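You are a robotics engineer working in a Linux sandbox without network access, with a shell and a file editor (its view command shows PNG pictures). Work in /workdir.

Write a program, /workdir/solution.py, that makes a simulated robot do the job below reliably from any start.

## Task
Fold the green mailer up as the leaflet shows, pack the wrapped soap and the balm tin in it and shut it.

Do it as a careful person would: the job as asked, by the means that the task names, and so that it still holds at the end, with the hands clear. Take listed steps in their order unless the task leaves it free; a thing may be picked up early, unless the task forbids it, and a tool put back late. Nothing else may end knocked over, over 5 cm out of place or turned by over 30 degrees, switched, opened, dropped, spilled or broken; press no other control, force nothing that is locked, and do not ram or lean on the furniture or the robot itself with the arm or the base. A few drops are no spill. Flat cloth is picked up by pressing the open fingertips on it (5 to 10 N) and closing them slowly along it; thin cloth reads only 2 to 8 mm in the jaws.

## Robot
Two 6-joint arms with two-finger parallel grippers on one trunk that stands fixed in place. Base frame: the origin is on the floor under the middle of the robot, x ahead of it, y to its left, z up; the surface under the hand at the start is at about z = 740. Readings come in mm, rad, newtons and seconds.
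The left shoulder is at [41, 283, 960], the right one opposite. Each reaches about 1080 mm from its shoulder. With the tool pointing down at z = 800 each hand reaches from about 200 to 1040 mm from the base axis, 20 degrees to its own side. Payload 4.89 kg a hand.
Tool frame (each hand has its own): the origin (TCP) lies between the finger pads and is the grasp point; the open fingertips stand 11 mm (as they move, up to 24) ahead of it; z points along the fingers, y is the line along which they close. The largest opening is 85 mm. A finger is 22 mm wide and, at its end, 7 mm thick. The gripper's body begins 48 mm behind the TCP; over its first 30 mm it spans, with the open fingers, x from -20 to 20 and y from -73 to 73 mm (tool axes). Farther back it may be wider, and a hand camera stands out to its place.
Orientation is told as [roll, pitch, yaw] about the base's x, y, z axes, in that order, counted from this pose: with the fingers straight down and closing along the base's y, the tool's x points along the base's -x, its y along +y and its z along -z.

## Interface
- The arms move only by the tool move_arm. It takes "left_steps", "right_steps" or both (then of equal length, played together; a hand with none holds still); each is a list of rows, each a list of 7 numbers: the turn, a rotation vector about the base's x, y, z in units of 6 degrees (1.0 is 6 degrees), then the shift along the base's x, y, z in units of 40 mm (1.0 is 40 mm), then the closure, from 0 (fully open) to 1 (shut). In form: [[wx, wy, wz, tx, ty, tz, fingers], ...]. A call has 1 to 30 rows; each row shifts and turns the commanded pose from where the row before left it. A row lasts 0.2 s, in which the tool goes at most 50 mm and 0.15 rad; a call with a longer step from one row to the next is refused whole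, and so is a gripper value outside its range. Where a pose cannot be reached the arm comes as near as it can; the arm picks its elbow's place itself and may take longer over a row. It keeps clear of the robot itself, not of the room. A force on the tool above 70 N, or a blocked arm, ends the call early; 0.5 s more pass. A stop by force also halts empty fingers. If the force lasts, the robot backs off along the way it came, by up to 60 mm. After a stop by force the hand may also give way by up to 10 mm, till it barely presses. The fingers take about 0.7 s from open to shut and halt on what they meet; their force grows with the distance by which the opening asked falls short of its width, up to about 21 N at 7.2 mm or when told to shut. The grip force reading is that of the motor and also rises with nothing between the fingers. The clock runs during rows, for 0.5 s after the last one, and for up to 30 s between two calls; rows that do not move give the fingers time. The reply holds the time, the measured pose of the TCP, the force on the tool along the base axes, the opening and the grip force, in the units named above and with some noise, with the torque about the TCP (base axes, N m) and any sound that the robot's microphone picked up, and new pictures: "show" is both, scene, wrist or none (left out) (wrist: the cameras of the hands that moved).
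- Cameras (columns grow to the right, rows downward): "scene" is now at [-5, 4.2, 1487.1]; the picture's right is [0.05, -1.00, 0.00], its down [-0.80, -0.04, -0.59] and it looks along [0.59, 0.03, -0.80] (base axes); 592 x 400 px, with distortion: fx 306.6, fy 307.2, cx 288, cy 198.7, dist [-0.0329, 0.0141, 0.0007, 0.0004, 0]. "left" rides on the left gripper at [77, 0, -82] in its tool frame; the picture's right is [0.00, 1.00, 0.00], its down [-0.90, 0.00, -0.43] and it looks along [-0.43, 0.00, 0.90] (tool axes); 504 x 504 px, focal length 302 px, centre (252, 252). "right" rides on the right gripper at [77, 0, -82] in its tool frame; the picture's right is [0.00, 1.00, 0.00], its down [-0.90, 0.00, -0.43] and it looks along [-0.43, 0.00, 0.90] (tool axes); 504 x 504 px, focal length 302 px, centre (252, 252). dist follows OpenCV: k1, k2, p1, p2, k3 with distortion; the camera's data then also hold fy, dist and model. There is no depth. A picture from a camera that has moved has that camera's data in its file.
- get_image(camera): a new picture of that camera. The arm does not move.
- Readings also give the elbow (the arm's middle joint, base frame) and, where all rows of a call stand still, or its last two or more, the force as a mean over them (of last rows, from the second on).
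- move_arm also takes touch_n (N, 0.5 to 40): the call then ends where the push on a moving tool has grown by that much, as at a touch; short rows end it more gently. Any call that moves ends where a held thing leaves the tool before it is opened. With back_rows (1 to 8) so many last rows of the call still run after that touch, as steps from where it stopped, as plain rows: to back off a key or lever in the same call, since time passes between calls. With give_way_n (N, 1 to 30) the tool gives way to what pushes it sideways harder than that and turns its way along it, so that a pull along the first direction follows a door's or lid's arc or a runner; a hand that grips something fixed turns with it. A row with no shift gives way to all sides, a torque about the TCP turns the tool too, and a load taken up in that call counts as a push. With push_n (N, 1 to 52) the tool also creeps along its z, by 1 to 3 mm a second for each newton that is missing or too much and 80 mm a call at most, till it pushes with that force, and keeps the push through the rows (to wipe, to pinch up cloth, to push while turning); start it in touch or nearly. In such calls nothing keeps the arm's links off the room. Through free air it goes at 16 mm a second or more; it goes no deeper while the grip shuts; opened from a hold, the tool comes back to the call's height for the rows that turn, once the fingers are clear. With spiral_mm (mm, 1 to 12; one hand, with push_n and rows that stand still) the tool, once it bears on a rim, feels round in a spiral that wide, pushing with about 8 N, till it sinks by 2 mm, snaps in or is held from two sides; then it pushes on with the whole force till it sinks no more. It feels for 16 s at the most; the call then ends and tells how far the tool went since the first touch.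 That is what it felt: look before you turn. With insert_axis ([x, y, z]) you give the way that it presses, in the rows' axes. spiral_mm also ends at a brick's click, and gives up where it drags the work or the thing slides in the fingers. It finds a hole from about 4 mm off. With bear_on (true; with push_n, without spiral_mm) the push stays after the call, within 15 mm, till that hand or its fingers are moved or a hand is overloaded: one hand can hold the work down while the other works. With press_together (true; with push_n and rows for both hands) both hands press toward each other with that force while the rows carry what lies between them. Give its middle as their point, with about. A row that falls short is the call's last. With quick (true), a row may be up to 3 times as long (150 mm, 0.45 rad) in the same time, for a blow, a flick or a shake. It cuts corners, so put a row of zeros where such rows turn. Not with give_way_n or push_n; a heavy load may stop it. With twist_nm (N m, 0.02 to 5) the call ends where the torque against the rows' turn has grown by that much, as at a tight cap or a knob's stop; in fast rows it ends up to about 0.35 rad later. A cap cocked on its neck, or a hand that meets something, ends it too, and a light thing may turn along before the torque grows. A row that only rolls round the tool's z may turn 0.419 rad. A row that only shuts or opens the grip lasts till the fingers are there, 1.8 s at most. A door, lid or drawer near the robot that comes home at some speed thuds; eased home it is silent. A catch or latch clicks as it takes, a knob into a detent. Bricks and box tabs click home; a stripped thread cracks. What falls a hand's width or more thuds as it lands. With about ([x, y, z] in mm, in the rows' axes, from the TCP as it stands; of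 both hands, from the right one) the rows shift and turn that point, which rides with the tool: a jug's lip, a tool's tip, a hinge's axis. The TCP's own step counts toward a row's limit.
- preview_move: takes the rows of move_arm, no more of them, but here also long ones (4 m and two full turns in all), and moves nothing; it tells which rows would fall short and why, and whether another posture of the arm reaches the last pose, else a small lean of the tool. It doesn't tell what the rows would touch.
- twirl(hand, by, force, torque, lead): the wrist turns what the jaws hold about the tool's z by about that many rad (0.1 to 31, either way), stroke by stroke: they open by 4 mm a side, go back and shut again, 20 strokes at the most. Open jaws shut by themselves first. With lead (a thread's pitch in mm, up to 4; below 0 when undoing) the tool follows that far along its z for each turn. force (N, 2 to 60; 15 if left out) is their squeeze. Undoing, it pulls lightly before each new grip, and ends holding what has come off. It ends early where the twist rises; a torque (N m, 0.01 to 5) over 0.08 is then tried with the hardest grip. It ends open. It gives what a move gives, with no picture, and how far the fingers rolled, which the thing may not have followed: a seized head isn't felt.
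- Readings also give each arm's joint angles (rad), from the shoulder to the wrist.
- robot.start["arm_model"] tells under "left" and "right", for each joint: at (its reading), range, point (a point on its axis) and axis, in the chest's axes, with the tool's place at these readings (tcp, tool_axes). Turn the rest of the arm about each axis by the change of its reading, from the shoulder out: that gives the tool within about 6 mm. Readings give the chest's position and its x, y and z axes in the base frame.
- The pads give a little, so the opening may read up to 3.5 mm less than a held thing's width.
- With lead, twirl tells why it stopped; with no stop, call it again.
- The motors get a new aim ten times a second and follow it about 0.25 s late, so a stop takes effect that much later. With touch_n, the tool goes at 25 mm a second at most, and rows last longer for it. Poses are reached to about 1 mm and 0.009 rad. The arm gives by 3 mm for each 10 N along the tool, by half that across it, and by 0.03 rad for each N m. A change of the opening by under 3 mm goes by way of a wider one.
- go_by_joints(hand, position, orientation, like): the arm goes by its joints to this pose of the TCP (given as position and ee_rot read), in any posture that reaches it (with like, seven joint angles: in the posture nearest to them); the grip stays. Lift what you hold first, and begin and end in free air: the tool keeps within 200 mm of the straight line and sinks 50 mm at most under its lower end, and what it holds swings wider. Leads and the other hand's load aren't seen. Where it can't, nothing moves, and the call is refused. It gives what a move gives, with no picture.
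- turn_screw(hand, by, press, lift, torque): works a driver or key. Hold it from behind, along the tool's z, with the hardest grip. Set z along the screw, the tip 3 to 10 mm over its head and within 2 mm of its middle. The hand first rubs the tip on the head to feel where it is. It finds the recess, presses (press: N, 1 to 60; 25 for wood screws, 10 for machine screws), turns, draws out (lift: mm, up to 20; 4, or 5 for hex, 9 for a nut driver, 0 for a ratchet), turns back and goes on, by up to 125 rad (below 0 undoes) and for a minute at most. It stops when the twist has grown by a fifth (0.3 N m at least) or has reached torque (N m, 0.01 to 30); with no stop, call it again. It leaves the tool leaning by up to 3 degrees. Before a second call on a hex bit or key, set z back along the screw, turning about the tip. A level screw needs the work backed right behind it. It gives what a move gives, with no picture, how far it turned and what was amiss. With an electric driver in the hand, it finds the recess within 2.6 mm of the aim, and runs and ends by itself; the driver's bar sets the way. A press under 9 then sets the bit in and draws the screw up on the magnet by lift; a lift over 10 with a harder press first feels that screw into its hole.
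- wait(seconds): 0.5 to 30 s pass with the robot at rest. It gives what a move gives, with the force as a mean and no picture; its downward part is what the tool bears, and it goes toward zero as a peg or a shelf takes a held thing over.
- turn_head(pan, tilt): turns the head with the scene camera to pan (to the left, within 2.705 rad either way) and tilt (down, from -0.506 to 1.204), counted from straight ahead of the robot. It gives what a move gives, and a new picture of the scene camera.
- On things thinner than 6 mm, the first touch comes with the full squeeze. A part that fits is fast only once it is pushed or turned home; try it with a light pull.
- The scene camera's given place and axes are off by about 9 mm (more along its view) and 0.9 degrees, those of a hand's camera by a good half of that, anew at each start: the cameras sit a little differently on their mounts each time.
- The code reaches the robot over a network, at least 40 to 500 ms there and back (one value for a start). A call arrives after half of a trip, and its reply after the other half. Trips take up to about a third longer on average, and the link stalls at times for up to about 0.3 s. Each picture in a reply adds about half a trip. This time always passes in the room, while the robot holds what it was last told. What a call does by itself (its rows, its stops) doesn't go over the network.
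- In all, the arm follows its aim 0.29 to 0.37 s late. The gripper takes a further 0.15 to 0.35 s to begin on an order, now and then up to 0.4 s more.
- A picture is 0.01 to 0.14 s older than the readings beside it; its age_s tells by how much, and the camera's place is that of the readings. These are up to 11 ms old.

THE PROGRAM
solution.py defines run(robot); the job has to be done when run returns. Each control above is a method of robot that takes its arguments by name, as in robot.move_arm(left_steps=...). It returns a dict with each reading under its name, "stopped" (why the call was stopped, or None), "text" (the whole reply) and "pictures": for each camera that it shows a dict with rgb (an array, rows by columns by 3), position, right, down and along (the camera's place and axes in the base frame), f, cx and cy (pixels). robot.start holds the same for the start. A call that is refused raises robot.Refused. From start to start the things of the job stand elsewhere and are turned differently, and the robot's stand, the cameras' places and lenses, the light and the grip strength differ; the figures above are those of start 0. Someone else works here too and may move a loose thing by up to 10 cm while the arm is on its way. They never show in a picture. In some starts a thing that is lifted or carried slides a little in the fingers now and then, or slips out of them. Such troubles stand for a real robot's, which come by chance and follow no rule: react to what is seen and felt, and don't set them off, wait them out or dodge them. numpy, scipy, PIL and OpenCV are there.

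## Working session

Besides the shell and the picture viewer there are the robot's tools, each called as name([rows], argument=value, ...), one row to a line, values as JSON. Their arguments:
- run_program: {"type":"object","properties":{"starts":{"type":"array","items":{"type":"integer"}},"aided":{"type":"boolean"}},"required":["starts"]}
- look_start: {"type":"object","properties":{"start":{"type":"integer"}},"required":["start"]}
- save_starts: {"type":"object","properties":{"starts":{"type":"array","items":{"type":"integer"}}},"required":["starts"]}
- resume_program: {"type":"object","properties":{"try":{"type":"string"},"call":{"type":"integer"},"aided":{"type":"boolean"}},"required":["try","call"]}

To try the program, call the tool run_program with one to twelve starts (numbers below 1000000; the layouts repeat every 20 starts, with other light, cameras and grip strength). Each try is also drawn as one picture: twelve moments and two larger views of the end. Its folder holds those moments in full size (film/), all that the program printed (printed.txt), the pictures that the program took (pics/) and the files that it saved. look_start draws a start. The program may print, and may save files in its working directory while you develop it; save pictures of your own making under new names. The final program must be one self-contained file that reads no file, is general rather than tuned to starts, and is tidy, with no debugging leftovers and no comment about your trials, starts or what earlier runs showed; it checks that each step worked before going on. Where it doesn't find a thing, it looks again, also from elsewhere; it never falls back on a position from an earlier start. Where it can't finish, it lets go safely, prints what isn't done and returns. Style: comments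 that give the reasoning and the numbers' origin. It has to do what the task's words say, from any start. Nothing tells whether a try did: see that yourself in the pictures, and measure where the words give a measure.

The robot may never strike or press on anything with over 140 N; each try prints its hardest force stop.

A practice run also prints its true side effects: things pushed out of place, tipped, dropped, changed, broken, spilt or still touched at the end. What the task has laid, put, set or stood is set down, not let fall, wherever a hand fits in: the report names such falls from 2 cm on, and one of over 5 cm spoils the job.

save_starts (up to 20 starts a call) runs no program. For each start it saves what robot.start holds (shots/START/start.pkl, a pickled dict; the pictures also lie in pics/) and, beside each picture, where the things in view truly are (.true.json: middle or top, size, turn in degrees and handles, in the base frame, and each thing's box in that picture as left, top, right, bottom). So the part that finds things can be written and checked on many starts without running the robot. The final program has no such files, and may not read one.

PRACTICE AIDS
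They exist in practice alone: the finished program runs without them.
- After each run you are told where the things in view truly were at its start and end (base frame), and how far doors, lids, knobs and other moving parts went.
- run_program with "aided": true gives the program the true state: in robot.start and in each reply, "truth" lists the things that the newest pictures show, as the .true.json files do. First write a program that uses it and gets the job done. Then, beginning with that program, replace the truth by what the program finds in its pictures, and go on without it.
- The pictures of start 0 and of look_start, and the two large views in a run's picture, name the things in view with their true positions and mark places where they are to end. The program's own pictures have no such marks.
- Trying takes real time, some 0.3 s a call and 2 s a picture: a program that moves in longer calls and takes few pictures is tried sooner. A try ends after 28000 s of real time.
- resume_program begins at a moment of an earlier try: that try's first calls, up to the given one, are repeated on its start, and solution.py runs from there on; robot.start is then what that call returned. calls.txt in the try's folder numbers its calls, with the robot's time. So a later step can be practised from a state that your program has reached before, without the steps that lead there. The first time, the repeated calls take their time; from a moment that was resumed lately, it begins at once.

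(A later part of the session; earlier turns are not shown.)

```bash
cd /workdir && cat dev/src/a_*.py dev/src/b_*.py
```

```text
"""Fold the green mailer, pack the soap and the balm tin in it and shut it.

One hand holds the card while the other folds.  The blank is first turned so that its lid points
away from the robot; all later moves are written in the mailer's own frame: origin under the middle
of its floor, x toward its right side wall, y toward its lid, z up.  Lengths are in mm, angles in
degrees and forces in N.

A crease keeps only about 0.6 of what it is bent beyond its first 9 degrees, so a panel that is to
stand at 90 degrees is bent to 160 or 170 and held there for a moment.
"""
import re
from contextlib import suppress

import cv2
import numpy as np
from scipy.ndimage import map_coordinates
from scipy.optimize import least_squares
from scipy.spatial.transform import Rotation

LEFT, RIGHT = -1, 1                       # also the sign of x on that side of the mailer
HANDS = {LEFT: 'left', RIGHT: 'right'}
DOWN = np.diag([-1.0, 1.0, -1.0])         # the tool's axes with the fingers straight down
TABLE = 740.0                             # nominal height; a touch gives the true one
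CARD = 1.5                                # thickness


class Failed(Exception):
    """A step that could not be done."""


class Stopped(Failed):
    """A move that the robot broke off."""


# ---------------------------------------------------------------- poses of a hand

def sin(degrees):
    return np.sin(np.radians(degrees))


def cos(degrees):
    return np.cos(np.radians(degrees))


def ray(length, degrees):
    return length * np.array([cos(degrees), sin(degrees)])


def wrapped(degrees, period=360.0):
    return (degrees + period / 2) % period - period / 2


def rotation(vector):
    """The matrix of a rotation vector in degrees."""
    return cv2.Rodrigues(np.radians(np.asarray(vector, float)))[0]


def pose(x, y, z, turn=0.0, lean=(0.0, 0.0), gap=0.0):
    """A hand's pose, as numbers that can be added and interpolated.

    x, y, z is the point midway between the ends of the fingertips.  At turn 0 the hand's camera is
    on the near side (the robot's, the mailer's front) and the jaws close sideways; at 90 the camera
    is on the right.  lean tips the wrist toward +x and +y, and gap is the opening of the jaws.
    """
    return np.array([x, y, z, turn, lean[0], lean[1], gap], float)


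def raised(p, by):
    return p + pose(0, 0, by)


def with_gap(p, gap):
    return np.r_[p[:6], gap]


def mirrored(p, side):
    """A pose written for the mailer's right side, on the given side."""
    return p * [side, 1, 1, side, side, 1, 1]


def easy_turn(side, heading):
    """Of a hand's two turns along a heading, the one that has its camera toward the robot or away from the other hand."""
    return wrapped(heading - 30 * side, 180.0) + 30 * side


def tool_axes(p):
    return rotation((-p[5], p[4], 0)) @ rotation((0, 0, p[3])) @ DOWN


def finger_reach(gap):
    """How far the fingertips stand ahead of the TCP: they swing on 57 mm links, from 24 mm to 11."""
    swing = np.arcsin(gap / 114.3 - 0.1028)
    return 24.0 + 57.15 * (np.cos(swing) - 0.9947)


def tcp(p):
    return p[:3] - tool_axes(p)[:, 2] * finger_reach(p[6])


# Corners of the shut fingers in tool axes: the 22 x 14 mm end, and the links that widen 7 mm above it.
FINGERTIP = np.array([[x, y, 0] for x in (-11, 11) for y in (-7, 7)]
                     + [[x, y, -7] for x in (-8, 8) for y in (-13.5, 13.5)], float)


def touching(point, normal, turn=0.0, lean=(0.0, 0.0)):
    """The pose in which the shut fingers touch a panel, given a point of its mid-plane."""
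    normal = np.asarray(normal, float)
    axes = tool_axes(pose(0, 0, 0, turn + 90.0, lean))
    standoff = CARD / 2 - np.min(FINGERTIP @ axes.T @ normal)
    return pose(*(point + normal * standoff), turn, lean)


class Frame:
    """Where the mailer lies.  With yaw -90 its lid points straight away from the robot."""

    def __init__(self, x, y, z, yaw):
        self.origin = np.array([x, y, z], float)
        self.yaw = wrapped(yaw + 90.0) - 90.0
        self.axes = rotation((0, 0, yaw))

    def to_base(self, points):
        return np.asarray(points, float) @ self.axes.T + self.origin

    def from_base(self, points):
        return (np.asarray(points, float) - self.origin) @ self.axes

    def pose_to_base(self, p):
        return np.r_[self.to_base(p[:3]), p[3] + self.yaw + 90.0, self.axes[:2, :2] @ p[4:6], p[6]]

    def pose_from_base(self, p):
        return np.r_[self.from_base(p[:3]), p[3] - self.yaw - 90.0, p[4:6] @ self.axes[:2, :2], p[6]]


# ---------------------------------------------------------------- the mailer's shape

class Panel:
    """One panel of the flat blank.  The outline's first two corners are the ends of its crease."""

    def __init__(self, parent, outline, flip=(1, 1)):
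        self.parent = parent
        self.corners = np.c_[np.multiply(outline, flip), np.zeros(len(outline))]
        middle = self.corners.mean(0)
        self.rim, self.along, self.outward = [], [], []      # a point every 7 mm of the outline
        for a, b in zip(self.corners, np.roll(self.corners, -1, 0)):
            length = np.linalg.norm(b - a)
            along = (b - a) / length
            outward = np.cross(along, (0, 0, 1))
            outward *= np.sign(outward @ (a - middle))
            count = max(1, int(length / 7))
            self.rim += [a + (b - a) * (k + 0.5) / count for k in range(count)]
            self.along += [along] * count
            self.outward += [outward] * count
        self.rim, self.along, self.outward = map(np.array, (self.rim, self.along, self.outward))
        self.axis = np.cross((0, 0, 1), self.outward[0])     # a positive fold lifts the panel


def blank():
    """The panels by name, parents first, as measured in pictures of the flat blank."""
    panels = {
        'floor': Panel(None, [(-90.7, -56), (90.7, -56), (90.7, 56), (-90.7, 56)]),
        'front': Panel('floor', [(-88.4, -56), (88.4, -56), (88.4, -119), (-88.4, -119)]),
        'back': Panel('floor', [(-88.4, 56), (88.4, 56), (88.4, 120.2), (-88.4, 120.2)]),
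        'lid': Panel('back', [(-82.5, 120.2), (82.5, 120.2), (82.5, 229.5), (-82.5, 229.5)]),
        'flap': Panel('lid', [(-78, 229.5), (78, 229.5), (78, 270), (72, 283), (59, 288.5),
                              (-59, 288.5), (-72, 283), (-78, 270)])}
    ear = [(88.4, 118.5), (88.4, 58.3), (136, 58.3), (140, 62.3), (140, 104), (115, 117.8)]
    outer = [(90.7, -57), (90.7, 57), (154.7, 57), (154.7, -57)]
    ridge = [(154.7, -54.2), (154.7, 54.2), (159.7, 54.2), (159.7, -54.2)]
    inner = [(159.7, -54.2), (159.7, 54.2), (221.7, 51), (221.7, -51)]
    wing = [(82.5, 225), (82.5, 122), (92, 123), (103, 128), (120, 142), (139, 168), (139, 205)]
    for side, name in HANDS.items():
        panels[name + ' front ear'] = Panel('front', ear, (side, -1))
        panels[name + ' back ear'] = Panel('back', ear, (side, 1))
        panels[name + ' outer wall'] = Panel('floor', outer, (side, 1))
        panels[name + ' ridge'] = Panel(name + ' outer wall', ridge, (side, 1))
        panels[name + ' inner wall'] = Panel(name + ' ridge', inner, (side, 1))
        panels[name + ' wing'] = Panel('lid', wing, (side, 1))
    return panels


PANELS = blank()
HUB = np.array([0.0, 55.0, 0.0])          # the flat blank fits in a circle round this point
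SWEEP = 245.0                             # that circle's radius


def placed(frame, folds):
    """For each panel, the matrix and shift that take its flat outline to the base frame."""
    places = {'floor': (frame.axes, frame.origin + (0, 0, CARD / 2))}
    for name, panel in PANELS.items():
        if panel.parent:
            axes, shift = places[panel.parent]
            bent = axes @ rotation(panel.axis * folds.get(name, 0.0))
            places[name] = bent, shift + (axes - bent) @ panel.corners[0]
    return places


class Thing:
    """A thing to be packed; tone is the colour of its top in the terms of Picture.tone."""

    def __init__(self, name, length, width, height, tone):
        self.name, self.length, self.width, self.height, self.tone = name, length, width, height, tone
        self.round = length == width

    def rim(self):
        """Points on the outline of its top, and the outward direction at each."""
        if self.round:
            outward = ray(1, np.arange(0, 360, 15)).T
            return outward * self.width / 2, outward
        spots = [(s * 0.5, t, s, 0) for s in (-1, 1) for t in np.linspace(-0.36, 0.36, 5)]
        spots += [(t, s * 0.5, 0, s) for s in (-1, 1) for t in np.linspace(-0.4, 0.4, 7)]
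        spots = np.array(spots)
        return spots[:, :2] * (self.length, self.width), spots[:, 2:]


SOAP = Thing('wrapped soap', 75.0, 48.0, 20.0, (0.14, 0.24, 0.72))
TIN = Thing('balm tin', 52.0, 52.0, 18.0, (0.22, -0.17, 0.74))


# ---------------------------------------------------------------- seeing

class Picture:
    """A camera's picture, sorted into card and table.

    mount is how the camera sits off its given place: a shift and a rotation vector in its own axes.
    """

    def __init__(self, camera, data, mount):
        self.camera, self.data, self.mount = camera, data, mount
        self.position = np.asarray(data['position'], float)
        self.axes = np.array([data['right'], data['down'], data['along']], float)
        rgb = cv2.GaussianBlur(np.asarray(data['rgb'], np.float32), (0, 0), 0.7)
        self.greenness = rgb[..., 1] - rgb[..., 0]
        # tone holds log green/red, log green/blue and log green, each less the table's own, which takes
        # out the camera's colour cast and exposure.  The first two are 0.68 and 0 on card, 0.25 and -0.25
        # on grey things, and the second is -0.45 on the arms' blue caps.
        red, green, blue = np.moveaxis(np.log(rgb + 4.0), 2, 0)
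        self.tone = np.dstack([green - red, green - blue, green])
        brown = (self.tone[..., 0] < -0.17) & (self.tone[..., 1] > 0.2) & (rgb[..., 0] > 50)
        self.table_tone = np.median(self.tone[brown], 0) if brown.mean() > 0.03 else np.float32((-0.29, 0.37, 4.4))
        self.tone -= self.table_tone
        self.card = (self.tone[..., 0] > 0.44) & (self.tone[..., 1] > -0.22) & (self.tone[..., 2] > -1.3)
        self.table = (self.tone[..., 0] < 0.13) & (np.abs(self.tone[..., 1]) < 0.16) & (self.tone[..., 2] > -0.9)

    def shown(self, tone):
        """The two colour ratios of a tone as this picture shows them, where a bright channel may be cut off."""
        over_red, over_blue, green = tone + self.table_tone
        red, green, blue = np.minimum((green - over_red, green, green - over_blue), np.log(255 + 4.0))
        return (green - red, green - blue) - self.table_tone[:2]

    def project(self, points, mount=None):
        """Column and row of points in the base frame."""
        mount = self.mount if mount is None else mount
        local = ((points - self.position) @ self.axes.T - mount[:3]) @ rotation(mount[3:])
        depth = np.maximum(local[..., 2], 5.0)
        x, y = local[..., 0] / depth, local[..., 1] / depth
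        k1, k2, p1, p2, k3 = self.data.get('dist', np.zeros(5))
        r2 = np.minimum(x * x + y * y, 4.0)
        radial = 1 + r2 * (k1 + r2 * (k2 + r2 * k3))
        column = (x * radial + 2 * p1 * x * y + p2 * (r2 + 2 * x * x)) * self.data['f'] + self.data['cx']
        row = (y * radial + p1 * (r2 + 2 * y * y) + 2 * p2 * x * y) * self.data.get('fy', self.data['f'])
        return np.stack([column, row + self.data['cy']], -1) - 0.5      # cx, cy count from the picture's corner

    def from_above(self, layer, xs, ys, z):
        """A layer of the picture on the level grid xs by ys at height z."""
        grid = np.stack(np.meshgrid(xs, ys, [z], indexing='ij'), -1)[:, :, 0]
        return cv2.remap(np.float32(layer), np.float32(self.project(grid)), None, cv2.INTER_LINEAR)

    def silhouette(self, places):
        mask = np.zeros(self.card.shape, np.uint8)
        for name, (axes, shift) in places.items():
            corners = self.project(PANELS[name].corners @ axes.T + shift)
            cv2.fillPoly(mask, [np.int32(np.round(corners * 8))], 1, shift=3)
        return mask


def sample(layer, pixels, order=0):
    return map_coordinates(np.float32(layer), [pixels[..., 1], pixels[..., 0]], order=order)


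def rim_points(places, eye):
    """The outlines' points on the faces toward the eye (cut edges are brown), and their directions."""
    points, along, outward = [], [], []
    for name, (axes, shift) in places.items():
        panel = PANELS[name]
        face = np.sign((eye - shift) @ axes[:, 2]) * CARD / 2
        points.append(panel.rim @ axes.T + shift + face * axes[:, 2])
        along.append(panel.along @ axes.T)
        outward.append(panel.outward @ axes.T)
    return np.vstack(points), np.vstack(along), np.vstack(outward)


def match_edges(picture, places, reach):
    """Look across the expected silhouette, up to reach pixels, for where card gives way to table.

    Card that ends at anything else is only hidden by it.  Gives which rim points were matched, the
    pixels found and the directions in which they were sought.
    """
    points, along, outward = rim_points(places, picture.position)
    pixels = picture.project(points)
    tangent, spread = picture.project(points + along) - pixels, picture.project(points + outward) - pixels
    normal = tangent[:, ::-1] * (1, -1) / (np.linalg.norm(tangent, axis=1, keepdims=True) + 1e-9)
    normal *= np.sign(np.sum(normal * spread, 1, keepdims=True))
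    mask = picture.silhouette(places)
    open_edge = sample(mask, pixels + 3 * normal) + sample(mask, pixels + 7 * normal) == 0
    offsets = np.arange(-reach - 5, reach + 6)
    line = pixels[:, None] + offsets[:, None] * normal[:, None]
    card, table, green = (np.lib.stride_tricks.sliding_window_view(sample(layer, line, order), 11, 1)
                          for layer, order in ((picture.card, 0), (picture.table, 0), (picture.greenness, 1)))
    inside, outside = green[..., 1:3].mean(2), green[..., 8:10].mean(2)
    share = (green[..., 3:8] - outside[..., None]) / np.maximum(inside - outside, 1.0)[..., None]
    fine = share.sum(2) - 2.5                                # the edge's place within the window
    valid = card[..., :3].all(2) & table[..., 8:].all(2) & (np.abs(fine) < 0.75)
    distance = np.where(valid, offsets[5:-5] + fine, np.inf)
    distance = distance[np.arange(len(pixels)), np.abs(distance).argmin(1)]
    found = np.flatnonzero(open_edge & np.isfinite(distance))
    return found, pixels[found] + distance[found, None] * normal[found], normal[found]


def fit(pictures, frame, folds, calibrate=False):
    """Fit the mailer's place and the angles of its bent creases to its silhouette.

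    With calibrate the cameras' mounts are fitted too, in place.  Gives the frame, the folds and how
    many rim points lie within 1.5 pixels of an edge.
    """
    names = list(folds)
    mounts = {p.camera: p.mount for p in pictures} if calibrate else {}
    guess = np.r_[frame.origin[:2], frame.yaw, [folds[n] for n in names], np.zeros(6 * len(mounts))]
    # How far each is expected to be off; the mounts' 5 mm and 0.5 degrees are the robot's data.
    slack = np.r_[6.0, 6.0, 3.0, [4.0] * len(names), ([5.0] * 3 + [0.5] * 3) * len(mounts)]

    def unpack(values):
        fitted = dict(zip(mounts, values[3 + len(names):].reshape(-1, 6)))
        return Frame(*values[:2], frame.origin[2], values[2]), dict(zip(names, values[3:])), fitted

    def misses(values):
        where, bent, fitted = unpack(values)
        places = placed(where, bent)
        parts = []
        for picture, (found, pixels, normal) in zip(pictures, matches):
            expected = picture.project(rim_points(places, picture.position)[0][found], fitted.get(picture.camera))
            parts.append(np.sum((expected - pixels) * normal, 1))
        return np.concatenate(parts)

    def costs(values):
        miss = misses(values)                                # Cauchy's loss, so that false edges count little
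        return np.r_[np.sign(miss) * scale * np.sqrt(np.log1p((miss / scale) ** 2)), (values - guess) / slack]

    values = guess
    for reach, scale in ((45, 20.0), (30, 10.0), (20, 6.0), (12, 3.0), (6, 1.2), (3, 0.7))[0 if calibrate else 2:]:
        matches = [match_edges(p, placed(*unpack(values)[:2]), reach) for p in pictures]
        values = least_squares(costs, values, x_scale=slack, max_nfev=12, ftol=1e-4).x
        for camera, mount in unpack(values)[2].items():
            mounts[camera][:] = mount
    return *unpack(values)[:2], int(np.sum(np.abs(misses(values)) < 1.5))


def disagreement(pictures, frame, folds):
    """How many pixels show table within the expected silhouette, or card outside it."""
    places = placed(frame, folds)
    return sum(np.count_nonzero(np.where(p.silhouette(places), p.table, p.card)) for p in pictures)


def fit_folds(pictures, frame, folds, doubtful):
    """Like fit, but the doubtful creases are sought over their whole range.

    Each degree off the expected angle costs as much as 3 wrong pixels, which noise does not reach.
    """
    frame, folds, support = fit(pictures, frame, folds)
    for name in doubtful:
        angle = min([folds[name], *np.arange(0.0, 121.0, 6.0)],
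                    key=lambda a: disagreement(pictures, frame, {**folds, name: a}) + 3.0 * abs(a - folds[name]))
        if angle != folds[name]:
            frame, folds, support = fit(pictures, frame, {**folds, name: angle})
    return frame, folds, support


def find_mailer(pictures, frame, folds, doubtful):
    """Like fit_folds; but if table shows in over 3 % of the silhouette, the mailer is sought up to 180 mm away."""
    near = fit_folds(pictures, frame, folds, doubtful)
    bare = np.concatenate([p.table[p.silhouette(placed(*near[:2])) > 0] for p in pictures])
    if bare.sum() < 0.03 * len(bare):
        return near
    for step in (40.0, 15.0, 6.0):
        frames = [Frame(*frame.origin + (step * i, step * j, 0), frame.yaw + step / 2 * k)
                  for i in range(-3, 4) for j in range(-3, 4) for k in range(-2, 3)]
        frame = min(frames, key=lambda other: disagreement(pictures[-2:], other, folds))
    return max(near, fit_folds(pictures, frame, folds, doubtful), key=lambda found: found[2])


# The part of the room in which things are sought, on a 4 mm grid: all that the hands can reach.
XS, YS = np.arange(160.0, 1100.0, 4.0), np.arange(-800.0, 800.0, 4.0)


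def cell(point):
    return np.abs(XS - point[0]).argmin(), np.abs(YS - point[1]).argmin()


def drawn(frame, outlines=None):
    """The cells that the flat blank covers, or that other outlines in its frame do."""
    mask = np.zeros((len(XS), len(YS)), np.uint8)
    for corners in outlines or [panel.corners for panel in PANELS.values()]:
        cv2.fillPoly(mask, [np.int32(np.round((frame.to_base(corners)[:, 1::-1] - (YS[0], XS[0])) / 4.0))], 1)
    return mask > 0


def blank_patch(picture, z):
    """The cells of the largest green patch; the leaflet's drawings are much smaller."""
    green = np.uint8(picture.from_above(picture.card, XS, YS, z) > 0.5)
    labels = cv2.connectedComponents(cv2.morphologyEx(green, cv2.MORPH_CLOSE, np.ones((3, 3), np.uint8)))[1]
    return labels == 1 + np.bincount(labels.ravel(), minlength=2)[1:].argmax()


def find_blank(picture, z):
    """The flat blank's frame, or None: its outline is laid on the green patch's middle and turned to fit."""
    def middle(mask):
        return np.array([XS[rows].mean(), YS[columns].mean(), 0.0])

    patch = blank_patch(picture, z)
    if not patch.any():
        return None
    offset, seen = middle(drawn(Frame(600, 0, 0, 0))) - (600, 0, 0), middle(patch)
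    frames = [Frame(*(seen - rotation((0, 0, yaw)) @ offset)[:2], z, yaw) for yaw in range(0, 360, 3)]
    overlap = [np.sum(mask & patch) / np.sum(mask | patch) for mask in map(drawn, frames)]
    return fit([picture], frames[np.argmax(overlap)], {})[0] if max(overlap) > 0.78 else None


def find_table(picture, z):
    """The free table top as a mask on the grid, and the x of its front edge, which runs square to the robot.

    Gaps under 100 mm (the things, glare) are filled in; the leaflet is wider and stays out.
    """
    bare = picture.from_above(picture.table & (picture.tone[..., 0] < 0.1), XS, YS, z) > 0.5
    bare = cv2.morphologyEx(np.uint8(bare), cv2.MORPH_OPEN, np.ones((5, 15), np.uint8))
    rows = np.flatnonzero(bare[:, np.abs(YS) < 450].mean(1) > 0.2)
    if not len(rows):
        raise Failed('the table was not seen')
    top = bare | blank_patch(picture, z)
    top[:rows[0]] = 0
    top = cv2.morphologyEx(np.pad(top, 25), cv2.MORPH_CLOSE, np.ones((25, 25), np.uint8))[25:-25, 25:-25]
    return top > 0, XS[rows[0]]


def clearance(blocked):
    """For each cell of the grid, the distance to the nearest blocked one."""
    return 4.0 * cv2.distanceTransform(np.uint8(~blocked), cv2.DIST_L2, 5)


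def find_thing(picture, thing, z, near=None, within=140.0):
    """The x, y and turn of a thing that lies on a surface at height z, or None.

    Its top is twice as bright as table or card, so it lies where its colour is and where the
    brightness falls off all round its outline.
    """
    low, high = ((XS[0], YS[0]), (XS[-1], YS[-1])) if near is None else (near[:2] - within - 50, near[:2] + within + 50)
    grain = 2.0 if near is None else 1.0
    xs, ys = np.arange(low[0], high[0], grain), np.arange(low[1], high[1], grain)
    tone = picture.from_above(picture.tone, xs, ys, z + thing.height)
    tinted = np.linalg.norm(tone[..., :2] - picture.shown(thing.tone), axis=2) < 0.17
    stride = round(4 / grain)
    solid = cv2.blur(np.float32(tinted), (8 * stride + 1,) * 2)[::stride, ::stride] > 0.7
    centres = np.argwhere(solid) * 4.0 + low
    if near is not None:
        centres = centres[np.linalg.norm(centres - near[:2], axis=1) < within]
    if not len(centres):
        return None
    rim, outward = thing.rim()

    def best(centres, turns, band, enough):
        found = []
        for turn in [0.0] if thing.round else turns:
            axes = rotation((0, 0, turn))[:2, :2]
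            inside, outside = (sample(tone[..., 2].T, (centres[:, None] + (rim + s * outward) @ axes.T - low) / grain, 1)
                               for s in (-band, band))
            score = np.clip((inside - outside) / enough, -0.5, 1.0).mean(1)
            found.append((score.max(), *centres[score.argmax()], turn))
        return max(found)

    score, x, y, turn = best(centres, np.arange(0.0, 180.0, 6.0), 5.0, 0.35)
    if score < 0.72:
        return None
    around = np.mgrid[-5:5.1:0.5, -5:5.1:0.5].reshape(2, -1).T
    return np.array(best(around + (x, y), turn + np.arange(-9.0, 9.5), 2.0, 2.0)[1:])
```

```bash
cd /workdir && cat dev/src/c_*.py; sed -n 1,380p dev/src/d_job.py
```

```text
# ---------------------------------------------------------------- moving

class Arms:
    """Moves the hands through poses in the base frame and keeps the robot's latest reply."""

    def __init__(self, robot):
        self.robot = robot
        self.reply = robot.start
        self.clicks = 0
        self.aim = {side: self.measured(side, float(np.clip(self.opening(side), 0, 85))) for side in HANDS}

    def opening(self, side):
        return self.reply[HANDS[side] + '_opening']

    def force(self, side):
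        return np.array(self.reply.get(HANDS[side] + '_mean force', self.reply[HANDS[side] + '_ft_force']))

    def measured(self, side, gap):
        axes = Rotation.from_euler('xyz', self.reply[HANDS[side] + '_ee_rot']).as_matrix() @ DOWN
        back = -axes[:, 2]
        lean = back[:2] / max(np.hypot(*back[:2]), 1e-9) * np.degrees(np.arccos(np.clip(back[2], -1, 1)))
        spin = tool_axes(pose(0, 0, 0, 0, lean)).T @ axes
        tip = self.reply[HANDS[side] + '_position'] - back * finger_reach(gap)
        return pose(*tip, -np.degrees(np.arctan2(spin[1, 0], spin[0, 0])), lean, gap)

    def take(self, reply):
        self.reply = reply
        self.clicks += str(reply.get('heard')).count('click')

    @staticmethod
    def track(start, poses, step):
        """One pose a row, the fingertips step apart, and within a row's limits of 50 mm and 8.6 degrees."""
        track = []
        for goal in poses:
            angle = abs(goal[3] - start[3]) + np.linalg.norm(goal[4:6] - start[4:6])
            way = max(np.linalg.norm(goal[:3] - start[:3]) / step, np.linalg.norm(tcp(goal) - tcp(start)) / 44.0)
            count = int(np.ceil(max(way, angle / 8.2, 1.0)))
            track += [start + (goal - start) * k / count for k in range(1, count + 1)]
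            start = goal
        return track

    def row(self, side, goal):
        last, self.aim[side] = self.aim[side], goal
        turn = Rotation.from_matrix(tool_axes(goal) @ tool_axes(last).T).as_rotvec(degrees=True)
        return [float(v) for v in (*turn / 6.0, *(tcp(goal) - tcp(last)) / 40.0, np.clip(1 - goal[6] / 85.0, 0, 1))]

    def play(self, paths, step, rest, **options):
        """Play the paths together.  Gives why that ended early, if it did, and the poses still to go."""
        tracks = {side: self.track(self.aim[side], poses, step) for side, poses in paths.items()}
        count = max(map(len, tracks.values())) + rest
        tracks = {side: tracks.get(side, [self.aim[side]]) for side in HANDS}
        tracks = {side: track + [track[-1]] * (count - len(track)) for side, track in tracks.items()}
        for first in range(0, count, 30):
            rows = {HANDS[side] + '_steps': [self.row(side, p) for p in tracks[side][first:first + 30]]
                    for side in paths}
            self.take(self.robot.move_arm(**rows, **options))
            why = self.reply['stopped']
            # After a stop, both hands count on from where they are; so does a hand that fell short.
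            halted = [side for side, hand in HANDS.items() if why or hand + ' hand out of reach' in self.reply['text']]
            if halted:
                row = re.search(r'row (\d+)', why or '')
                last = min(first + (int(row.group(1)) if row else 30), count) - 1
                for side in halted:
                    self.aim[side] = self.measured(side, tracks[side][last][6])
                return why or 'a pose was out of reach', {side: track[last:] for side, track in tracks.items()}
        return None, None

    def move(self, paths, step=40.0, rest=0):
        """Move along the paths at step mm a row (0.2 s), then stand still for rest rows.

        Card that slides between open jaws counts as a lost load and stops the call; the move goes on.
        """
        still = {side: [self.aim[side]] for side in HANDS if side not in paths}
        for _ in range(5):
            why, paths = self.play(paths, step, rest)
            if not why:
                return
            if 'left the tool' not in why and 'out of reach' not in why:
                break
            rest = 0
        if still:
            self.play(still, 6.0, 0)                         # a stop has made the holding hand let up too
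        raise Stopped('a move was cut short: ' + why)

    def touch(self, side, poses, newtons):
        """Go slowly through the poses; tells whether something stopped the hand on the way."""
        return bool(self.play({side: poses}, 4.0, 0, touch_n=newtons)[0])


# ---------------------------------------------------------------- the job

# Poses from which the right hand's camera looks at the mailer between its open fingers.
FRONT_VIEW = pose(60, -100, 115, 0, (10, -5), 85)
FLAP_VIEW = pose(130, 245, 110, 90, (0, 0), 85)
SIDE_VIEW = pose(185, 0, 110, 90, (10, 0), 85)
BOX_VIEW = pose(85, -60, 140, 0, (0, -33), 85)
INSIDE_VIEW = pose(10, -62, 120, 90, (0, -15), 85)
BESIDE_BOX = pose(250, -20, 130, 90, (15, 0), 85)

# Where the hands come low over the table while they fold: beside the side walls and behind the flap.
ELBOW_ROOM = [[(-320, -160, 0), (320, -160, 0), (320, 120, 0), (-320, 120, 0)],
              [(-180, 0, 0), (180, 0, 0), (180, 345, 0), (-180, 345, 0)]]
SHOULDERS = {LEFT: np.array([60.0, 420.0]), RIGHT: np.array([60.0, -420.0])}     # the arms' first axes
EASY_REACH = 660.0       # from there, midway between an arm folded tightly and one stretched out
SQUEEZE = 9.0            # the jaws give their full force when asked for 7.2 mm less than a thing's width


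def on_back(x, wall, along):
    """Shut fingers behind the back wall or the lid that is in line with it, so far along from the floor."""
    return touching((x, *((56, 0.75) + ray(along, wall))), (0, *ray(1, wall - 90)), 90, (0, 10))


class Job:
    def __init__(self, robot):
        self.robot = robot
        self.arms = Arms(robot)
        self.mounts = {camera: np.zeros(6) for camera in ('scene', *HANDS.values())}
        self.table = TABLE
        self.box = None                   # the mailer's Frame
        self.folds = {}                   # the angle of each crease that has been bent
        self.places = {}                  # where each thing was last seen
        self.carried = {}                 # the thing that each hand has taken last

    # ------------------------------------------------------------ moving and looking

    def in_base(self, side, poses):
        """Poses in the mailer's frame are written for the right hand and mirrored for the left."""
        return [self.box.pose_to_base(mirrored(p, side)) for p in poses]

    def go(self, side, poses, step=40.0, rest=0):
        self.arms.move({side: self.in_base(side, poses)}, step, rest)

    def at(self, side):
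        """Where a hand is, in the terms of go."""
        return mirrored(self.box.pose_from_base(self.arms.measured(side, self.arms.aim[side][6])), side)

    def withdraw(self, *sides):
        """Take hands up over the leaflet's height of 265 mm and aside, out of the head camera's view of the work."""
        paths = {}
        for side in sides:
            up = self.arms.aim[side].copy()
            up[2] = max(up[2], self.table + 200)
            paths[side] = [up, pose(560, -50 - 370 * side, self.table + 300, gap=85)]
        self.arms.move(paths, rest=1)

    def back_out(self, side):
        """Free whatever is between the jaws, and draw the hand back along its fingers."""
        here = self.arms.measured(side, min(self.arms.opening(side) + 12.0, 85.0))
        self.arms.move({side: [raised(here, 1)]}, 6, rest=2)
        self.arms.move({side: [here - pose(*80 * tool_axes(here)[:, 2])]}, 15)

    def picture(self, camera):
        return Picture(camera, self.robot.get_image(camera=camera)['pictures'][camera], self.mounts[camera])

    def look(self, side, view, expected=None):
        """Find the mailer anew from a view, and with it the creases that are expected at new angles."""
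        expected = expected or {}
        pictures = []
        for shift in (pose(0, 0, 0), pose(30, -15, 70)):
            self.go(side, [view + shift], rest=2)
            pictures += [self.picture(HANDS[side]), self.picture('scene')]
            box, folds, support = find_mailer(pictures, self.box, {**self.folds, **expected}, expected)
            if support >= 80:
                self.box = box
                # The other creases hardly show in the silhouette; their fitted angles would only wander.
                self.folds.update({name: folds[name] for name in folds if name in (*expected, 'front', 'back', 'flap')})
                return
        raise Failed('the mailer was not seen where it should be')

    def attempt(self, step, side, view, expected, least):
        """Do a folding step, up to three times, till its creases are seen to stand at least so far."""
        for _ in range(3):
            try:
                step()
            except Stopped:
                self.back_out(side)
            self.look(side, view, expected)
            if all(self.folds[name] >= least for name in expected):
                return
        raise Failed('would not fold: ' + ', '.join(expected))

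    # ------------------------------------------------------------ getting ready

    def survey(self):
        """Find the flat blank with the head camera, the hands out of the way; gives the picture."""
        self.withdraw(LEFT, RIGHT)
        for pan, tilt in ((-0.08, 0.95), (0.3, 0.85), (-0.4, 0.85)):
            self.robot.turn_head(pan=pan, tilt=tilt)
            picture = self.picture('scene')
            self.box = find_blank(picture, self.table)
            if self.box:
                return picture
        raise Failed('the flat mailer was not found')

    def calibrate(self):
        """Measure the table's height and how the cameras sit, with the blank as the target.

        A mount's error turns with the hand and the blank does not, so views at opposite turns tell
        the two apart; a low view tells a camera's tilt from its shift.
        """
        for _ in range(3):
            pictures = [self.survey()]
            for side in (LEFT, RIGHT):
                away = self.box.to_base(HUB)[:2] - SHOULDERS[side]
                x, y = SHOULDERS[side] + away * min(1.0, 790.0 / np.linalg.norm(away))
                for height, turn in ((255, 85), (255, -85), (130, 0)):
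                    self.arms.move({side: [pose(x, y, self.table + height, turn * side, gap=85)]}, rest=3)
                    pictures.append(self.picture(HANDS[side]))
                if side == LEFT:
                    self.withdraw(LEFT)
            self.feel_table()
            box = Frame(*self.box.origin[:2], self.table, self.box.yaw)
            box = fit(pictures, box, {}, calibrate=True)[0]
            if all(len(match_edges(picture, placed(box, {}), 1)[0]) >= 20 for picture in pictures):
                return
            for mount in self.mounts.values():               # the blank was moved between the pictures
                mount[:] = 0.0
        raise Failed('the cameras do not agree on where the mailer lies')

    def feel_table(self):
        above = pose(*self.box.origin[:2], TABLE + 14)
        self.arms.move({RIGHT: [raised(above, 40), above]}, 20, rest=2)
        if not self.arms.touch(RIGHT, [raised(above, -26)], 4.0):
            raise Failed('the table was not felt')
        self.table = self.arms.aim[RIGHT][2] - CARD
        self.arms.move({RIGHT: [raised(above, 40)]})

    def arrange(self):
        """Lay the blank where both hands can work on it, its lid away, with the things clear of it."""
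        goal = None
        for _ in range(16):
            picture = self.survey()
            top, edge = find_table(picture, self.table)
            goal = goal or self.work_place(top, edge)
            hub = self.box.to_base(HUB)[:2]
            shift, turn = goal.to_base(HUB)[:2] - hub, wrapped(goal.yaw - self.box.yaw)
            room = clearance(self.swept(goal, shift, turn))
            self.places = {thing: self.search(thing, picture) for thing in (TIN, SOAP)}
            in_the_way = [thing for thing, place in self.places.items() if room[cell(place)] < 45]
            if in_the_way:
                for thing in in_the_way:
                    self.set_aside(thing, (room > 75) & (clearance(~top) > 85))
            elif np.linalg.norm(shift) > (25 if abs(turn) > 20 else 15):
                if abs(shift[1]) > 60:                       # first aside, off the leaflet, and only then back
                    shift[0] = min(shift[0], 0.0)
                side = min(HANDS, key=lambda s: abs(np.linalg.norm(hub + shift / 2 - SHOULDERS[s]) - EASY_REACH))
                self.rub({side: [hub, hub + shift]})
            elif abs(turn) > 6:
                half = np.clip(0.65 * turn, -48, 48)         # in a turn the fingertips slip by about a quarter
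                self.rub({side: [hub + ray(112, a - 90 * side) for a in np.linspace(-half, half, 9)] for side in HANDS})
            else:
                return
        raise Failed('the blank could not be laid ready')

    def work_place(self, top, edge):
        """The frame to fold in.

        The finger that lifts the front wall needs 145 mm of table before the floor's middle, and the
        wrists need x over 500 to clear the trunk.  To the right of the middle, the right hand reaches
        behind the flap, and the blank can turn clear of the leaflet.
        """
        x = max(edge + 160.0, 520.0)
        room = clearance(~top & (XS[:, None] > x))
        y = max(np.arange(-130.0, -250.0, -10.0), key=lambda y: min(room[cell((x + HUB[1], y))], SWEEP + 30))
        return Frame(x, y, self.table, -90.0)

    def swept(self, goal, shift, turn):
        """The cells that the blank passes over as it is shifted and then turned, and those that the hands need."""
        frames = [Frame(*self.box.origin[:2] + shift * part, 0, self.box.yaw) for part in np.linspace(0, 1, 8)]
        frames += [Frame(*goal.to_base(HUB) - rotation((0, 0, yaw)) @ HUB, yaw)
                   for yaw in self.box.yaw + np.linspace(0, turn, 13)]
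        return drawn(goal, ELBOW_ROOM) | np.any([drawn(frame) for frame in frames], 0)

    def rub(self, strokes, height=CARD):
        """Draw something flat over the table under shut fingertips, along lists of x, y at 60 mm/s.

        The wrist leans ahead: upright fingers would judder over the card, like chalk that is pushed over
        a board.  Near its shoulder an arm is stiffer, so it leans more and needs less depth for 13 N.
        """
        paths = {}
        for side, points in strokes.items():
            away = np.linalg.norm(points[0] - SHOULDERS[side])
            lean, depth = np.interp(away, (480, 650), (28, 15)), np.interp(away, (450, 750), (4.0, 6.5))
            headings = np.degrees(np.arctan2(*np.gradient(points, axis=0).T[::-1]))
            z = self.table + height + 11 * sin(lean) - depth
            paths[side] = [pose(*point, z, easy_turn(side, heading), ray(lean, heading))
                           for point, heading in zip(points, headings)]
        self.arms.move({side: [raised(path[0], 180), raised(path[0], 18)] for side, path in paths.items()})
        self.arms.move({side: path[:1] for side, path in paths.items()}, 5)
        self.arms.play(paths, 12.5, 0)
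        self.arms.move({side: [raised(self.arms.aim[side], 20)] for side in paths}, 10)

    # ------------------------------------------------------------ the soap and the tin

    def search(self, thing, picture=None):
        """Find a thing anywhere on the table with the head camera, looking round if need be."""
        place = find_thing(picture, thing, self.table) if picture else None
        for pan in (0.45, -0.55, -0.08):
            if place is not None:
                return place
            self.withdraw(LEFT, RIGHT)
            self.robot.turn_head(pan=pan, tilt=0.95)
            place = find_thing(self.picture('scene'), thing, self.table)
            self.robot.turn_head(pan=-0.08, tilt=0.95)
        if place is None:
            raise Failed(f'the {thing.name} was not found')
        return place

    def hand_for(self, thing):
        return LEFT if self.places[thing][1] > self.box.origin[1] else RIGHT

    def grip_pose(self, side, place, lean):
        """The open jaws across a thing's width; camera and leaning wrist are toward the robot or away from the box."""
        turn = easy_turn(side, place[2])
        return pose(*place[:2] + ray(lean / 10, turn), self.table + 3 + 11 * sin(lean), turn, ray(-lean, turn), 85)

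    def holds(self, side, thing):
        return thing.width - 6 < self.arms.opening(side) < thing.width + 4

    def pick(self, thing, lean):
        """Grip a thing on the table, by a last look from close by; gives the hand that has it."""
        for _ in range(7):
            place, side = self.places[thing], self.hand_for(thing)
            if lean and abs(place[1] - self.box.origin[1]) < 215:    # so near the box, the open hand has no room
                self.rub({side: [place[:2], (place[0], self.box.origin[1] - 270 * side)]}, thing.height)
                self.places[thing] = self.search(thing)
                continue
            if lean and place[0] < 440:                              # so near the trunk, a leaning wrist has none
                self.put(thing, (490, place[1]))
                continue
            above = raised(self.grip_pose(side, place, lean), 90)
            self.arms.move({side: [raised(above, 60), above]}, rest=2)
            seen = find_thing(self.picture(HANDS[side]), thing, self.table, place)
            self.places[thing] = self.search(thing) if seen is None else seen
            if seen is None or np.linalg.norm(seen[:2] - place[:2]) > 30:
                continue
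            grip = self.grip_pose(side, seen, lean)
            self.arms.move({side: [raised(grip, 60), raised(grip, 26)]}, 25)
            if not self.arms.touch(side, [grip], 8.0):
                self.arms.move({side: [with_gap(grip, thing.width - SQUEEZE)]}, rest=3)
                if self.holds(side, thing):
                    self.carried[side] = thing
                    return side
            self.arms.move({side: [with_gap(raised(self.arms.aim[side], 3), 85)]}, rest=2)
            self.arms.move({side: [raised(grip, 90)]})
        raise Failed(f'the {thing.name} could not be gripped')

    def carry(self, side, thing, poses):
        """Carry a thing through the poses; tells whether it is still between the jaws."""
        self.arms.move({side: [with_gap(p, thing.width - SQUEEZE) for p in poses]}, 25)
        return self.holds(side, thing)

    def set_down(self, side, thing, poses):
        """Feel the way down through the poses and let go, unless the thing is stopped over 15 mm too high."""
        poses = [with_gap(p, thing.width - SQUEEZE) for p in (*poses[:-1], raised(poses[-1], -2.5))]
        self.arms.touch(side, poses, 4.0)
        if self.holds(side, thing) and self.arms.aim[side][2] > poses[-1][2] + 17.5:
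            return False
        self.arms.move({side: [with_gap(raised(self.arms.aim[side], 1), thing.width + 8)]}, rest=2)
        return True

    def put(self, thing, spot):
        """Move a thing to another spot of the table."""
        side = self.pick(thing, 0)
        self.places[thing] = np.r_[spot, 0.0]
        down = self.grip_pose(side, self.places[thing], 0)
        if self.carry(side, thing, [raised(self.arms.aim[side], 14), raised(down, 14)]):
            if not self.set_down(side, thing, [down]):
                raise Failed(f'the {thing.name} could not be set down')
        self.withdraw(side)

    def set_aside(self, thing, free):
        """Put a thing on the nearest free spot that its hand reaches, with room for the jaws beside the other."""
        other = self.places[TIN if thing is SOAP else SOAP]
        rows, columns = np.nonzero(free)
        spots = np.c_[XS[rows], YS[columns]]
        spots = spots[(np.linalg.norm(spots - other[:2], axis=1) > 130) & (spots[:, 0] > 450)
                      & (np.linalg.norm(spots - SHOULDERS[self.hand_for(thing)], axis=1) < 800)]
        if not len(spots):
            raise Failed(f'there is no room to set the {thing.name} aside')
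        self.put(thing, spots[np.linalg.norm(spots - self.places[thing][:2], axis=1).argmin()])

    def lay_in(self, side, thing, spot):
        """Carry the gripped thing low round the wing to the box's side, and after a last look from there into it.

        The open hand fits between the side walls only within 20 mm of the middle.
        """
        def way(*points):
            return self.in_base(side, [pose(*point, 0, (0, -20)) for point in points])
        x, y, z = self.at(side)[:3] + (0, 0, 28)
        self.carry(side, thing, [raised(self.arms.aim[side], 28), *way((max(x, 250), y, z), (250, -12, z))])
        x = np.clip(spot[0] * side, -20, 20)
        for _ in range(3):
            self.look(-side, BESIDE_BOX)
            if not self.holds(side, thing):
                return self.go(side, [raised(self.at(side), 100)])
            kept = self.carry(side, thing, way((195, -12, 84), (x, -12, 84)))
            if not kept or self.set_down(side, thing, way((x, -8, 60), (x, spot[1] + 2, CARD + 6.8))):
                return self.out_of_box(side)
            self.carry(side, thing, way((x, -12, 84), (250, -12, 84)))
        raise Failed(f'the {thing.name} does not go into the box')

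    def out_of_box(self, side):
        """Up and toward the robot, from under the flap."""
        here = self.at(side)
        up = here + pose(0, -0.36, 1) * max(72 - here[2], 0)
        self.go(side, [up, up + pose(0, -30, 35)], 20)

    def seen_inside(self, side, thing):
        """A thing's x, y and turn in the mailer's frame, or None if it is not in the box."""
        for shift in (pose(0, 0, 0), pose(-25, -10, 25)):
            self.look(side, INSIDE_VIEW + shift)
            place = find_thing(self.picture(HANDS[side]), thing, self.table + CARD, self.box.origin, 75.0)
            if place is not None:
                return np.r_[self.box.from_base((*place[:2], 0))[:2], place[2] - self.box.yaw]
        return None

    def shove(self, side, thing, place, spot):
        """Push a thing over the box's floor with the shut fingers, the hand leaning clear of walls and lid."""
        def finger(point, z):
            x, y = np.clip(point, (-72, -42), (72, 42))
            lean = -np.degrees(np.arctan([(x - np.clip(x, -30, 30)) / 60, (y + 38) / 160]))
            return mirrored(pose(x, y, z, 0, lean), side)
        heading = np.degrees(np.arctan2(*(spot - place[:2])[::-1]))
        half = np.abs(ray(0.5, heading - place[2])) @ (thing.length, thing.width)
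        behind = ray((thing.width / 2 if thing.round else half) + 11, heading)
        start = place[:2] - behind - ray(8, heading)
        self.go(side, [finger(start, 110) + pose(0, -55, 0), finger(start, 70) + pose(0, -22, 0), finger(start, 28)], 25)
        if not self.arms.touch(side, self.in_base(side, [finger(start, 8)]), 5.0):
            self.go(side, [finger(spot - behind, 8)], 5, rest=1)
            self.go(side, [finger(spot - behind - ray(5, heading), 10)], 5)
        self.out_of_box(side)

    def pack(self, thing, spot, within):
        """Lay a thing in the box, within so many mm of a spot of its floor."""
        place = None
        for _ in range(7):
            if place is None:
                side = self.pick(thing, 20)                  # leaning, the hand passes under the lid's flap
                self.lay_in(side, thing, spot)
            else:
                self.shove(side, thing, place, spot)
            place = self.seen_inside(side, thing)
            if place is None:
                self.go(side, [BESIDE_BOX])
                self.places[thing] = self.search(thing)
            elif np.linalg.norm(place[:2] - spot) < within:
                self.go(side, [BESIDE_BOX])
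                return
        raise Failed(f'the {thing.name} could not be laid in its place in the box')

    def fill(self):
        """Side by side, clear of where wings and flap come down, with room for a finger between them."""
        self.pack(TIN, (44, 22), 6)
        self.pack(SOAP, (-20, 1), 15)

    # ------------------------------------------------------------ holding the mailer

    def press(self, side, touch, depth=11.0):
        """Hold the mailer down: the arm gives, so aiming 11 mm too deep presses with about 25 N."""
        self.go(side, [raised(touch, 12)])
        self.go(side, [raised(touch, -depth)], 8)
        if self.arms.force(side)[2] < 6:
            raise Failed('the holding hand does not bear on the mailer')

    def hold_floor(self, side):
        touch = touching((40, 0, CARD / 2), (0, 0, 1), 90, (18, -4))
        self.go(side, [touch + pose(25, -12, 90)])
        self.press(side, touch)
```

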